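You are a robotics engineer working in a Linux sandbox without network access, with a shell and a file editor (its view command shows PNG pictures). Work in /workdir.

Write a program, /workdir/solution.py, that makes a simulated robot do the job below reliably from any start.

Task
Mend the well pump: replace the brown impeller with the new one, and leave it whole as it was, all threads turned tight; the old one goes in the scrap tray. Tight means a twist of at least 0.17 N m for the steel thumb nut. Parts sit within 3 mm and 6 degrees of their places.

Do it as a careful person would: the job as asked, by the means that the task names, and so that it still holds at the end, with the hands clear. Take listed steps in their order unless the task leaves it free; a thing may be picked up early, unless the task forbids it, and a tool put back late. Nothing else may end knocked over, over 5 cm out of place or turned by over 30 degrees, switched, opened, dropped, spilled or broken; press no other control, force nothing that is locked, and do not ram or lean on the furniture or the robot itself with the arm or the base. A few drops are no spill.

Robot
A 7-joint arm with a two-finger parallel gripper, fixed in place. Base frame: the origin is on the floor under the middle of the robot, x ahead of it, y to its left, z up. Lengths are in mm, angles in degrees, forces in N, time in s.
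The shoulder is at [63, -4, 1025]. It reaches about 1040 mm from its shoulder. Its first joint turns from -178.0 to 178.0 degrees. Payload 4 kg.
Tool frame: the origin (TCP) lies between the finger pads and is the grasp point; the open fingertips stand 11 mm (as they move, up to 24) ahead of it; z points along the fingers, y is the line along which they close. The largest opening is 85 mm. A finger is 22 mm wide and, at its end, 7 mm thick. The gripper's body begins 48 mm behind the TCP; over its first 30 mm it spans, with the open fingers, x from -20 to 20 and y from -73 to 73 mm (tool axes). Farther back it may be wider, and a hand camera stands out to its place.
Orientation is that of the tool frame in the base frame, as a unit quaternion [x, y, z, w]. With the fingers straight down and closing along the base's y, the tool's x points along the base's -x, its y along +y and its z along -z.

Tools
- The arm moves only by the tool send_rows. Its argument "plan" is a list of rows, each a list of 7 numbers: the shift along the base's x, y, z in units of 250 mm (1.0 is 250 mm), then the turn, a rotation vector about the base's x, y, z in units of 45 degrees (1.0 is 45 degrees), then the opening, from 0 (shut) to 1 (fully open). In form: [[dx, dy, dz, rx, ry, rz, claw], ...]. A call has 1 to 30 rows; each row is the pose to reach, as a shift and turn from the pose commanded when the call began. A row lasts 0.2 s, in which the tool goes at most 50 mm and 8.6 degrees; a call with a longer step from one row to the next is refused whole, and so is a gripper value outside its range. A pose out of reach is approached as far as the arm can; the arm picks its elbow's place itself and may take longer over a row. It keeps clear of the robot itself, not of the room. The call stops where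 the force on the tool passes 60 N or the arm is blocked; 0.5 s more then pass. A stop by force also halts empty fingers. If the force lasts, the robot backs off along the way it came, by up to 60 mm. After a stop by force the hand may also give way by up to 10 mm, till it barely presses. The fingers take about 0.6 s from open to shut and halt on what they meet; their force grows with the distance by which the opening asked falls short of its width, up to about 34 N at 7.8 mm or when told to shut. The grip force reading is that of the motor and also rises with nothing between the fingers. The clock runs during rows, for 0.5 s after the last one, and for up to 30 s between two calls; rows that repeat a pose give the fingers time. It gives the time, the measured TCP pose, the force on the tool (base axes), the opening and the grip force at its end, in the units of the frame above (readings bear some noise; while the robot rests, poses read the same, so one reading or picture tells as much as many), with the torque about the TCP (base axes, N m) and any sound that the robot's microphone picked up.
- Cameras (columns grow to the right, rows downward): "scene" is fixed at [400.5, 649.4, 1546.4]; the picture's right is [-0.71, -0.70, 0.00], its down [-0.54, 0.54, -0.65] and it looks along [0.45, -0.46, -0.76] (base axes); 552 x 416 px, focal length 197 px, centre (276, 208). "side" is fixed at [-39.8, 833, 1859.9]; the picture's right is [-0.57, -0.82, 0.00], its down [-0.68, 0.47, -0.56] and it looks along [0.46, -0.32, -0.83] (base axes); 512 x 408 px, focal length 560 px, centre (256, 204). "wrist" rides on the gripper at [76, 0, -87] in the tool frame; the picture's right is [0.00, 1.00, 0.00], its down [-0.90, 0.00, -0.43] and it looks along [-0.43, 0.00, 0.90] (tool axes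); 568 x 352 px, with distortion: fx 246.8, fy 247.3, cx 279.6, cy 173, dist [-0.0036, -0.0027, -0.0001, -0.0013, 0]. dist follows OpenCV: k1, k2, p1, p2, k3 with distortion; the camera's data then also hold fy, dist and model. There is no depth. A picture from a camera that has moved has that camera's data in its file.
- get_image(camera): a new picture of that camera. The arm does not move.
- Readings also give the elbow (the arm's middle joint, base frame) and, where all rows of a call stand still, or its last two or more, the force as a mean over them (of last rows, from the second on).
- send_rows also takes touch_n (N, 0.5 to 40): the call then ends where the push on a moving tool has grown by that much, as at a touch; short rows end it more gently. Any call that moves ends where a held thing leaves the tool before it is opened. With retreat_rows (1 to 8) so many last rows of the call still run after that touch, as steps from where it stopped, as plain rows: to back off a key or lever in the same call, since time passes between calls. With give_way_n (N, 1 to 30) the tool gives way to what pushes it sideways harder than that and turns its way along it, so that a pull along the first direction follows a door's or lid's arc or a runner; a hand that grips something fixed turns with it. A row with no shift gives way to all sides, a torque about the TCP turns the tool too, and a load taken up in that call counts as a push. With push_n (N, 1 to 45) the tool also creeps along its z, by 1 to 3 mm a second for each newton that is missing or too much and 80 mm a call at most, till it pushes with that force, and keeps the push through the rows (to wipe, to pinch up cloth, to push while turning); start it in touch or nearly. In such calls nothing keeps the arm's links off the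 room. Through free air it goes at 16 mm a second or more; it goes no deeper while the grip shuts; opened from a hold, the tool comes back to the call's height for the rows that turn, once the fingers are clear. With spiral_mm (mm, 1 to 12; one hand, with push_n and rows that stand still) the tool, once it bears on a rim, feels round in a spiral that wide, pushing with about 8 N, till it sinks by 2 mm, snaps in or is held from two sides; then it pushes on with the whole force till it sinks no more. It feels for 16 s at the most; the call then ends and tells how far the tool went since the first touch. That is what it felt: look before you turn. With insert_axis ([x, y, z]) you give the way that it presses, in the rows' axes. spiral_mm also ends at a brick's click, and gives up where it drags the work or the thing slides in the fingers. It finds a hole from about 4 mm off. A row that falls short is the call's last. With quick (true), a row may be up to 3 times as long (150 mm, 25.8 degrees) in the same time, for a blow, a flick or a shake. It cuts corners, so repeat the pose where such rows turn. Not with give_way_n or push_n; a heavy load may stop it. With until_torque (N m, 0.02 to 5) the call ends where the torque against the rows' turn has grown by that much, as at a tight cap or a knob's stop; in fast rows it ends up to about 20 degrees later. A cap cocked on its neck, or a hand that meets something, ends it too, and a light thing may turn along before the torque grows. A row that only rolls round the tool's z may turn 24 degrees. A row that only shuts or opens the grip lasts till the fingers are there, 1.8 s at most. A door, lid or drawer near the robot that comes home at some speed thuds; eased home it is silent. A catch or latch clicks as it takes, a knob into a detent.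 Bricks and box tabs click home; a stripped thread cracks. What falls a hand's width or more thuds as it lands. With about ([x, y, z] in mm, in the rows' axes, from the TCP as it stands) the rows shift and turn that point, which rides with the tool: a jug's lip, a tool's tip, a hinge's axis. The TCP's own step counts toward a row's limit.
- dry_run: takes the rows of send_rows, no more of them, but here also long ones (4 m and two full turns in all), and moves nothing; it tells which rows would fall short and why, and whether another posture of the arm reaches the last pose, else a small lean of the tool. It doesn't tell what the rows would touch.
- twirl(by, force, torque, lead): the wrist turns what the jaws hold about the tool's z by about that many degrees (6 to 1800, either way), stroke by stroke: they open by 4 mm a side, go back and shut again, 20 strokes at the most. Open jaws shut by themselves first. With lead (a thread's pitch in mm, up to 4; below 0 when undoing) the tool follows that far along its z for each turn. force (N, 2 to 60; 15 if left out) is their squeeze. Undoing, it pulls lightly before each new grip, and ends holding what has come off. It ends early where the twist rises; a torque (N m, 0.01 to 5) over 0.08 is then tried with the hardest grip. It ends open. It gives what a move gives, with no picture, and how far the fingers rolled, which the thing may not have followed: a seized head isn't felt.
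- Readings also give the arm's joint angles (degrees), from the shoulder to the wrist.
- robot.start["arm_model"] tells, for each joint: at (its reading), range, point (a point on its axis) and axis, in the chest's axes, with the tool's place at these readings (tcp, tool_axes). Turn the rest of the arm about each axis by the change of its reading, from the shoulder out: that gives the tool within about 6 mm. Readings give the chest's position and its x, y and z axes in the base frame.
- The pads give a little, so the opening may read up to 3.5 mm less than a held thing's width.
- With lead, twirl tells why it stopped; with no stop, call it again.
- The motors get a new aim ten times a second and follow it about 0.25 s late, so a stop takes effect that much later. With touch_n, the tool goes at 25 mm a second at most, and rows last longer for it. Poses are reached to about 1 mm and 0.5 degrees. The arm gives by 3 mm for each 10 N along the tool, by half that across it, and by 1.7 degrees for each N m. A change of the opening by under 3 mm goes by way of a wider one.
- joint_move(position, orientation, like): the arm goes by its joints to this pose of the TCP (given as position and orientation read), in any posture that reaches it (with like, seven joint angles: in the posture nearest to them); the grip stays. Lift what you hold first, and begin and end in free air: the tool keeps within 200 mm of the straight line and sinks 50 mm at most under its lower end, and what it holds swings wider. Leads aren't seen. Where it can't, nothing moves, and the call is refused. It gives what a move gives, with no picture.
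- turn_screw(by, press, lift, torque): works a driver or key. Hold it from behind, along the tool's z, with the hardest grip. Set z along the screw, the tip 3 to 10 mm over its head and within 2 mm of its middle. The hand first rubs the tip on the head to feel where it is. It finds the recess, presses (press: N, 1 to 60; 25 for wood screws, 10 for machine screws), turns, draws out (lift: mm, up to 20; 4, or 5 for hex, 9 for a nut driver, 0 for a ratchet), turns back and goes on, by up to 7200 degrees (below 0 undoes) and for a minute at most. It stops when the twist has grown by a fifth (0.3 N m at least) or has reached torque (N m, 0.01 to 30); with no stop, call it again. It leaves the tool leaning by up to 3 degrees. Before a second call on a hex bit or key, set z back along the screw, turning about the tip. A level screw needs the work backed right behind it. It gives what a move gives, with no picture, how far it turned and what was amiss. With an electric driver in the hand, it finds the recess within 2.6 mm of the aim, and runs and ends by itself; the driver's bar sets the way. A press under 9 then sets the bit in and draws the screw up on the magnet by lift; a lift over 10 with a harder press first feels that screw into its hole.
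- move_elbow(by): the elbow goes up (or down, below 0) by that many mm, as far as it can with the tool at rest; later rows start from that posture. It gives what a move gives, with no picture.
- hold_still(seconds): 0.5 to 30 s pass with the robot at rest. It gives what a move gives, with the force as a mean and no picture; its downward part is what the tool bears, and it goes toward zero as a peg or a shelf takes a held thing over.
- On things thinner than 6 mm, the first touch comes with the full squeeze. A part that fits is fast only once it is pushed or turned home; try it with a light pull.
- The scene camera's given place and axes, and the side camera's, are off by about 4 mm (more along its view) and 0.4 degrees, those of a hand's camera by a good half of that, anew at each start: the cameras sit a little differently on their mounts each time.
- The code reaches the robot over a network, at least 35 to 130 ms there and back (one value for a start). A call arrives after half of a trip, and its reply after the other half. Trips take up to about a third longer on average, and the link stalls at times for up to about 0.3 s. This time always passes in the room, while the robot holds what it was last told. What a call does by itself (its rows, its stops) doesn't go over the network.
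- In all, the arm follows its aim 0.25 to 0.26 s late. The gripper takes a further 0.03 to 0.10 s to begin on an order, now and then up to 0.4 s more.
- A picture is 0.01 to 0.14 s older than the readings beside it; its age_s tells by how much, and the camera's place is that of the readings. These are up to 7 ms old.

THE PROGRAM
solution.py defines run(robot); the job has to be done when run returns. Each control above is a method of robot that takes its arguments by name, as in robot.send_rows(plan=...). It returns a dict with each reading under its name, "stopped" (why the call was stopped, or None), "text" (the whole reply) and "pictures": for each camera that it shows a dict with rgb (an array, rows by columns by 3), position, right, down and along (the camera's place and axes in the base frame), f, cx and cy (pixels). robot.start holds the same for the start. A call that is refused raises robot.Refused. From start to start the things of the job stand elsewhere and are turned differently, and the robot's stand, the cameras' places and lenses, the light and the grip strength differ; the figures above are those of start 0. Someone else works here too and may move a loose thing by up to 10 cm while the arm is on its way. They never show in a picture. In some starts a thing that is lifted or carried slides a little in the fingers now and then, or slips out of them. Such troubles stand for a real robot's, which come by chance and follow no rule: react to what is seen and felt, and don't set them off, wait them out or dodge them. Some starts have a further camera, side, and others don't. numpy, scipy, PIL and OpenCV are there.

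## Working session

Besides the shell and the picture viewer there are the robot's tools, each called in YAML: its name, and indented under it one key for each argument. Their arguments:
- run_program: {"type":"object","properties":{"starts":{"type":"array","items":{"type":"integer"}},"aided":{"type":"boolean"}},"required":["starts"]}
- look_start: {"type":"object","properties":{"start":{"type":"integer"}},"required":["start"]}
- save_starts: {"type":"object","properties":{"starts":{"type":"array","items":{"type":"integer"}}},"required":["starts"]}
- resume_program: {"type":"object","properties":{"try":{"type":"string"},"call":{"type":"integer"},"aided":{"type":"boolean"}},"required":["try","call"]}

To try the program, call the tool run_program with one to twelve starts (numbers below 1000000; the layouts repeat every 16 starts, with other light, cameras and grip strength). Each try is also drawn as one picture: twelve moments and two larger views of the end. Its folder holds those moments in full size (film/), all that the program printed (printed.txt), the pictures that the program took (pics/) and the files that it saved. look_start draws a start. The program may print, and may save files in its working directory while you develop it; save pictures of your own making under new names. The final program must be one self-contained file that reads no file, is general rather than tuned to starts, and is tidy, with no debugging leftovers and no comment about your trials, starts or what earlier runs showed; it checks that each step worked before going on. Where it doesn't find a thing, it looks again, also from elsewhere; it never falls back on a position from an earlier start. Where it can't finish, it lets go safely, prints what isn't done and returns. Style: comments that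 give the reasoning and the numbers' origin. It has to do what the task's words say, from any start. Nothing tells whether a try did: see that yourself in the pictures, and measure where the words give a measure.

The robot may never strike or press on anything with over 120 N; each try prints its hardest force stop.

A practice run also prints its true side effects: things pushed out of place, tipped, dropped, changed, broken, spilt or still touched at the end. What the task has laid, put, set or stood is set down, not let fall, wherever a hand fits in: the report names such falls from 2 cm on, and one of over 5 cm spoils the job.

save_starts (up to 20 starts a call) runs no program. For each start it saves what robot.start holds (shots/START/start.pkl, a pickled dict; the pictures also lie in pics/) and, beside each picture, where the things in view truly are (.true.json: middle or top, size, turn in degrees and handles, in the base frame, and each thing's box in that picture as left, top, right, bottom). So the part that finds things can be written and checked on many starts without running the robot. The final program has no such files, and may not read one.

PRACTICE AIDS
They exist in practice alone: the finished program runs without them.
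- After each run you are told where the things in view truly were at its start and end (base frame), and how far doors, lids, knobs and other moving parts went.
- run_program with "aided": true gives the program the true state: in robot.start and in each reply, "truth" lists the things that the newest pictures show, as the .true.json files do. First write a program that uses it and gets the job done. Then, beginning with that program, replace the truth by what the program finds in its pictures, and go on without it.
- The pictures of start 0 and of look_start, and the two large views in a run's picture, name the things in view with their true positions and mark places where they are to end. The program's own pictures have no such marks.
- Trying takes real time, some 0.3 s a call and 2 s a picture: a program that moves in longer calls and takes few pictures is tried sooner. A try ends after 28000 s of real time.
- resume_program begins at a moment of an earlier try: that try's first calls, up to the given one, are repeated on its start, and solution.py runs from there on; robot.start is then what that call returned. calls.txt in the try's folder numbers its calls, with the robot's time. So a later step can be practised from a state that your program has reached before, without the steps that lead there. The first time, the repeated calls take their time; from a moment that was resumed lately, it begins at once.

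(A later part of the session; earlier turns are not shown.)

View /tmp/m.png

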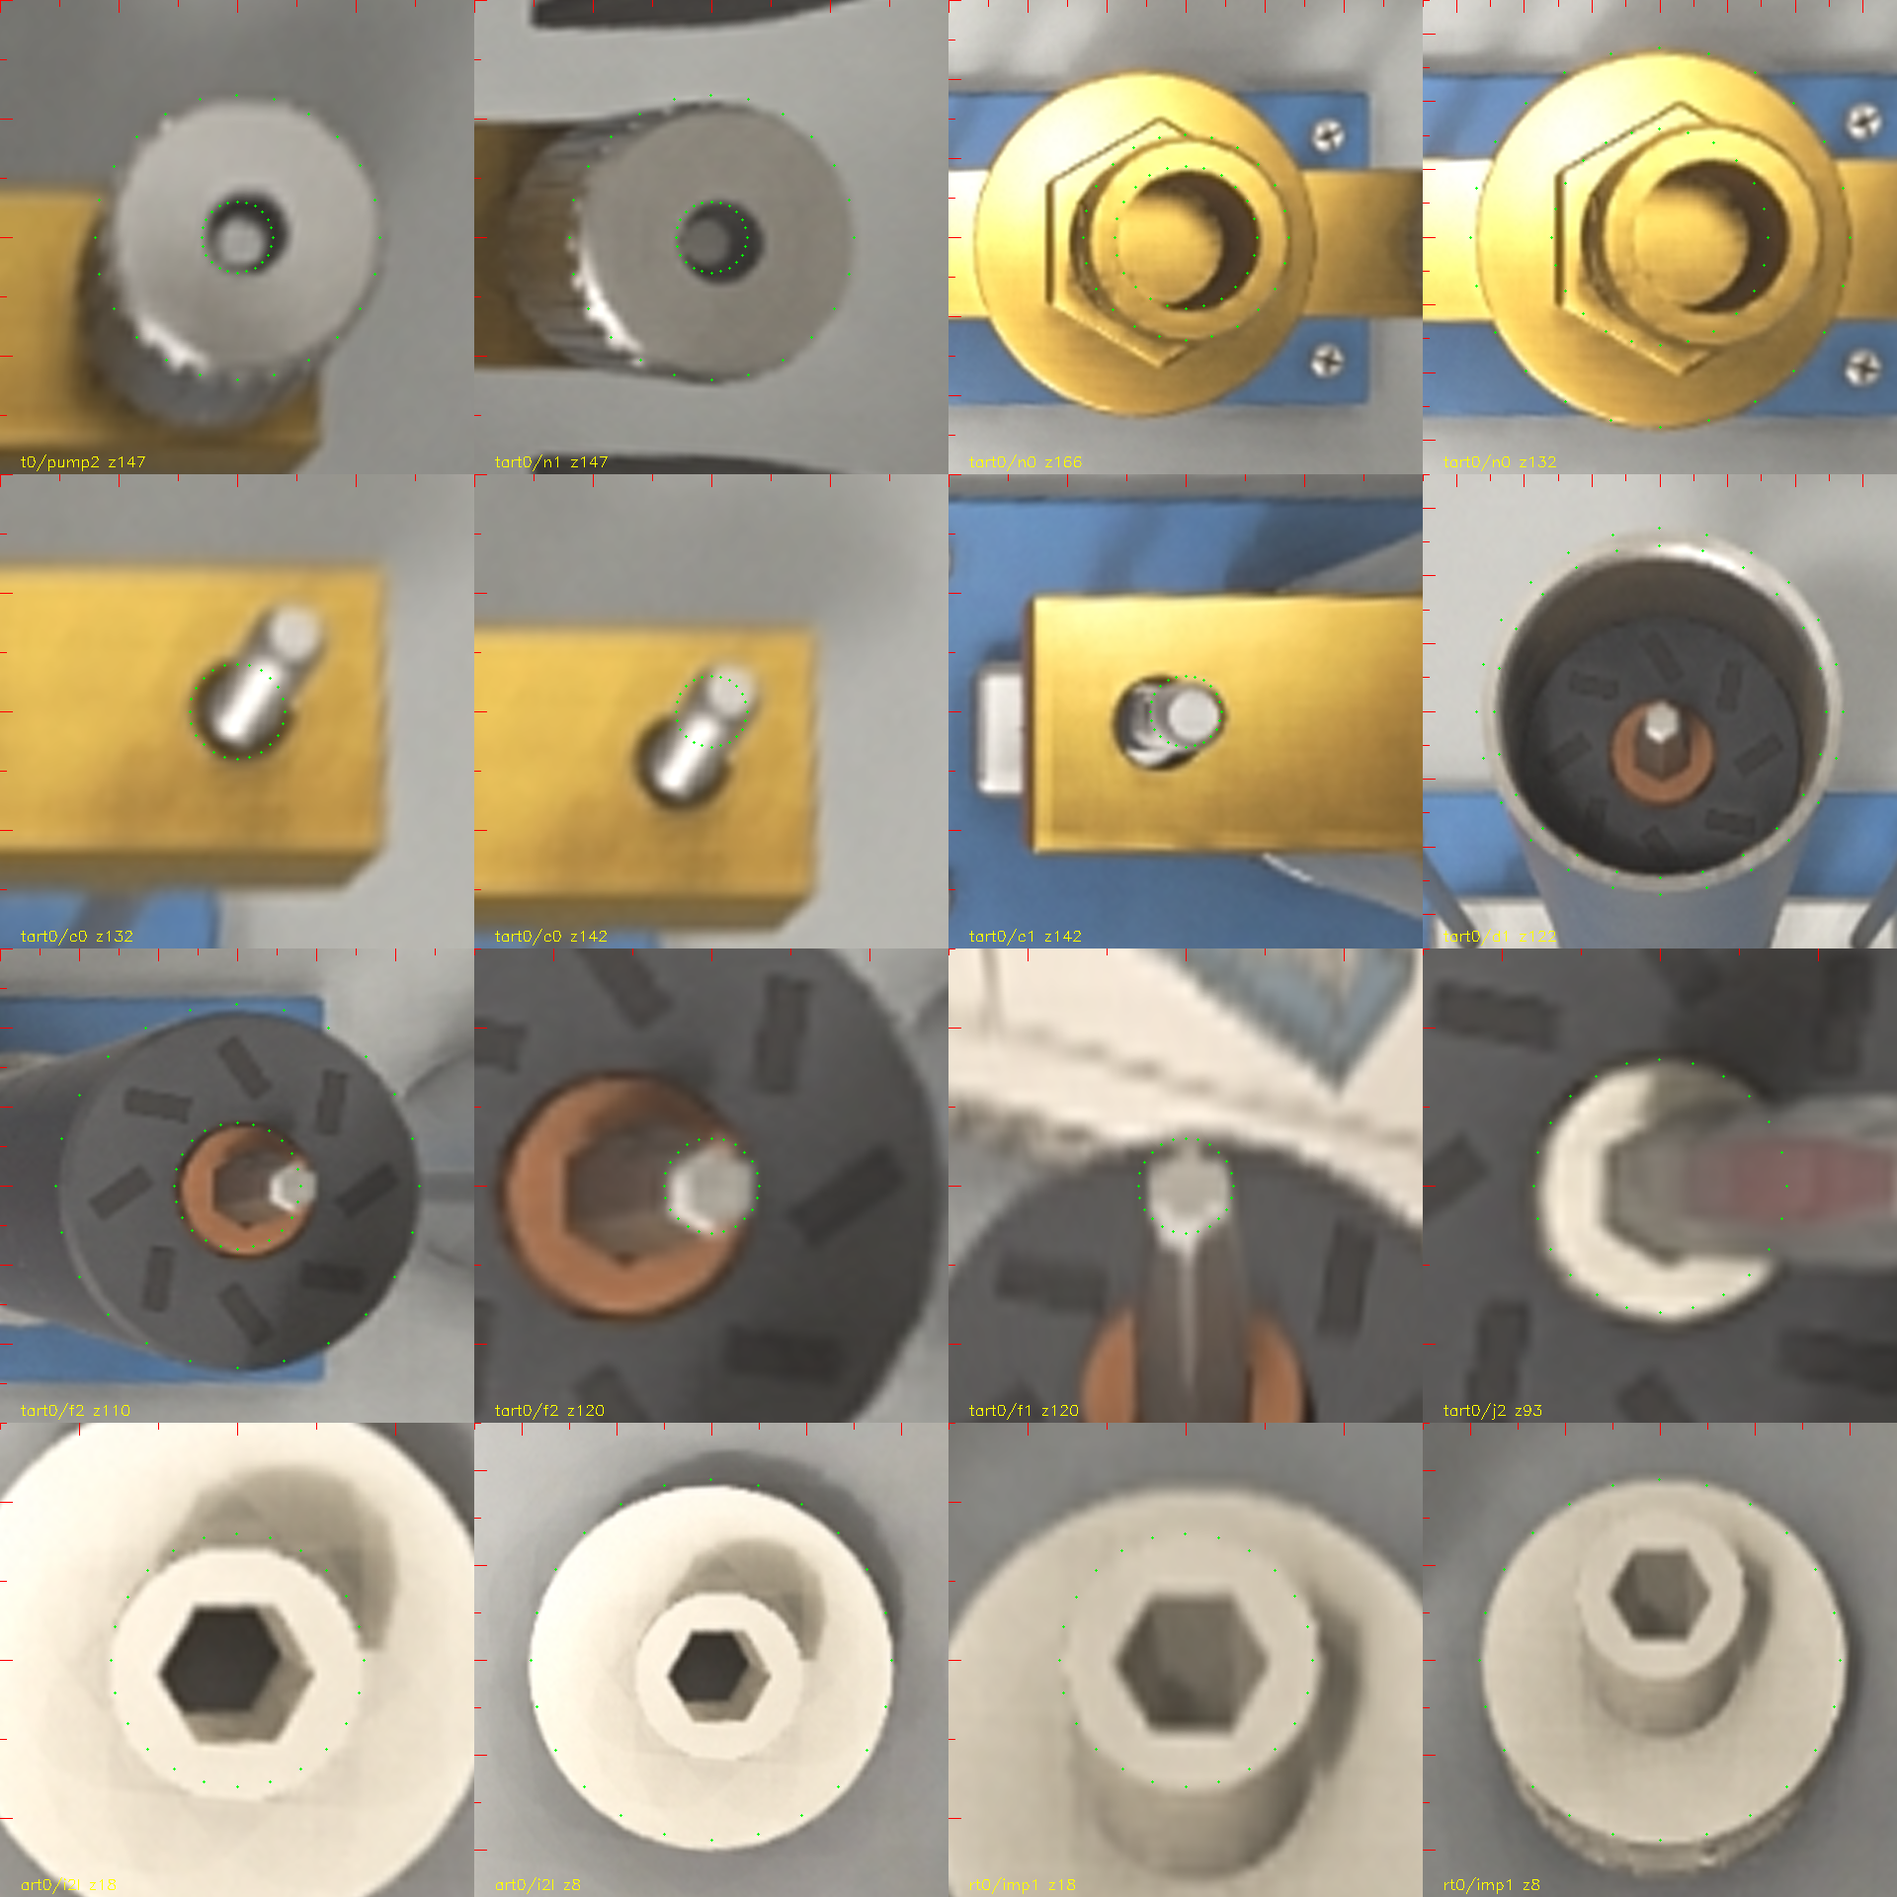

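```bash
cd /workdir; cat > dev/lib1.py <<'E'
import numpy as np, pickle, math, time
from scipy.spatial.transform import Rotation as Rot
def wrap(a,period=360): return (a+period/2)%period-period/2
def unit(a): return np.array([math.cos(math.radians(a)),math.sin(math.radians(a))])
def down(yaw): return Rot.from_euler('z',yaw,degrees=True)*Rot.from_quat([0,1,0,0])
SKIP=('time','position','orientation','ft_','opening','grip_force','joint angles','elbow','chest','joints allow','truth','stopped','mean force')
class Hand:
    def __init__(s,robot):
        s.r=robot; s.now=robot.start; s.width=min(85,s.now['opening']); s.sync(); s.npic=0
        if s.now['grip_force']>8: s.width=0
    def sync(s): s.aim,s.aimR=s.p,s.R
    @property
    def p(s): return np.array(s.now['position'],float)
    @property
    def R(s): return Rot.from_quat(s.now['orientation'])
    @property
    def yaw(s): return (s.aimR*down(0).inv()).as_euler('ZYX',degrees=True)[0]
    def az(s,p): return math.degrees(math.atan2(p[1],p[0]-60))
    def twist(s,p,yaw): return wrap(yaw-s.az(p)+180)
    def show(s,tag=''):
        l=s.now; yaw=np.round((s.R*down(0).inv()).as_euler('ZYX',degrees=True),1)
        print(tag,'t',l['time'],l['position'],yaw,'err',np.round(s.p-s.aim,1),'F',l.get('mean force',l['ft_force']),'T',l['ft_torque'],'open',l['opening'],l['grip_force'],'J3/7',l['joint angles'][2],l['joint angles'][6],(l['stopped'] or '').split('; the comm')[0])
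        for x in l['text'].split('\n'):
            if not x.startswith(SKIP): print('    |',x)
    def send(s,steps,tag='',**kw):
        # steps: (shift, turn about z, width)
        rows=[[*(np.array(d,float)/250),*(np.array(r,float)/45),w/85] for d,r,w in steps]
        s.now=s.r.send_rows(plan=[[float(x) for x in r] for r in rows],**kw)
        d,r,s.width=steps[-1]
        s.aim=s.aim+d; s.aimR=Rot.from_rotvec(r,degrees=True)*s.aimR
        s.show(tag)
        if s.now['stopped'] or 'push_n' in kw or 'out of reach' in s.now['text']: s.sync()
        return s.now
    def move(s,p=None,yaw=None,width=None,step=45,hold=0,tag='move',**kw):
        p=s.aim if p is None else np.array(p,float); w=s.width if width is None else width
        turn=0
        if yaw is not None:
            j=s.now['joint angles'][6]; q=j+wrap(s.twist(s.aim,s.yaw)-j)
            turn=s.twist(p,yaw)-q+wrap(s.az(p)-s.az(s.aim))
        d=p-s.aim; n=max(1,math.ceil(np.linalg.norm(d)/step))
        extra=turn-np.clip(turn,-8*n,8*n)
        if abs(extra)>16: s.roll(extra,w); turn-=extra
        rv=np.zeros(3) if yaw is None else np.array([0,0,turn])+(down(s.yaw)*s.aimR.inv()).as_rotvec(degrees=True)*0
        n=max(n,math.ceil(abs(turn)/8)); k=math.ceil(n/(30-hold)); n=math.ceil(n/k)
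        for j in range(k):
            fix=down(s.yaw)*s.aimR.inv() if yaw is not None else Rot.identity()
            st=[(d/k*(i+1)/n,(Rot.from_rotvec(rv/k*(i+1)/n,degrees=True)*Rot.from_rotvec(fix.as_rotvec()*(i+1)/n)).as_rotvec(degrees=True),w) for i in range(n)]
            s.send(st+[st[-1]]*hold,tag,**kw)
            if s.now['stopped']: break
        return s.now
    def roll(s,turn,w=None,rise=0,rate=23,**kw):
        w=s.width if w is None else w
        n=math.ceil(abs(turn)/rate); ax=-s.aimR.apply([0,0,1])
        return s.send([(ax*rise*(i+1)/n,ax*turn*(i+1)/n,w) for i in range(n)],'roll',**kw)
    def up(s,dz,**kw): return s.move(s.aim+[0,0,dz],**kw)
    def call(s,name,**kw):
        s.now=getattr(s.r,name)(**kw); s.show(name+str(kw))
        if name not in('hold_still','move_elbow'): s.sync()
        return s.now
    def pic(s,name,cam='wrist',truth=False):
        r=dict(s.r.get_image(camera=cam)); r['arm']={k:v for k,v in s.now.items() if k!='pictures'}
        pickle.dump(r,open(f'{s.npic:03d}_{name}.pkl','wb')); s.npic+=1
        if truth: print('    *',[(t['name'],t.get('foot_top_z'),t.get('centre',[0,0])[:2],t['yaw'],t.get('tilt')) for t in r.get('truth',[]) if 'tray' not in t['name'] and 'leaf' not in t['name'] and t.get('foot_top_z',[0])[0]>725])
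        return r
E
cat dev/lib1.py > solution.py; cat >> solution.py <<'E'
def run(robot):
    h=Hand(robot); T={t['name']:t for t in robot.start['truth']}
    P=np.array(T['steel sleeve']['centre'][:2]); yaw=T['steel sleeve']['yaw']; az=h.az(P)
    h.call('move_elbow',by=150)
    rad=np.linalg.norm(P-[60,0]); rr=min(rad-60,540)
    q0=np.sign(h.now['joint angles'][6])
    for sgn in (q0,-q0):
        c=np.array([60,0])+unit(az-sgn*18)*rr
        h.move([*c,1070],h.az(c)-sgn*60,hold=1); h.pic('over')
    ys=sorted([yaw+45+90*k for k in range(4)],key=lambda y:h.twist(P,y)*q0)
    ys=[y for y in ys if abs(h.twist(P,y))<160]
    for y in ys:
        c=P+unit(y)*35
        h.move([*c,h.aim[2] if y!=ys[0] else 960],y if y==ys[0] else None) if y==ys[0] else None
        h.move([*c,925],y,hold=1); h.pic('cal')
    if abs(P[0]-407)<2:
        c=np.array([300,480])
        for y in (0,-45,-90,-135,-180):
            h.move([*c,900],y,hold=1); h.pic('hand','side')
        h.move(width=24,hold=1); h.pic('hand','side')
E
```

```text
(no output)
```

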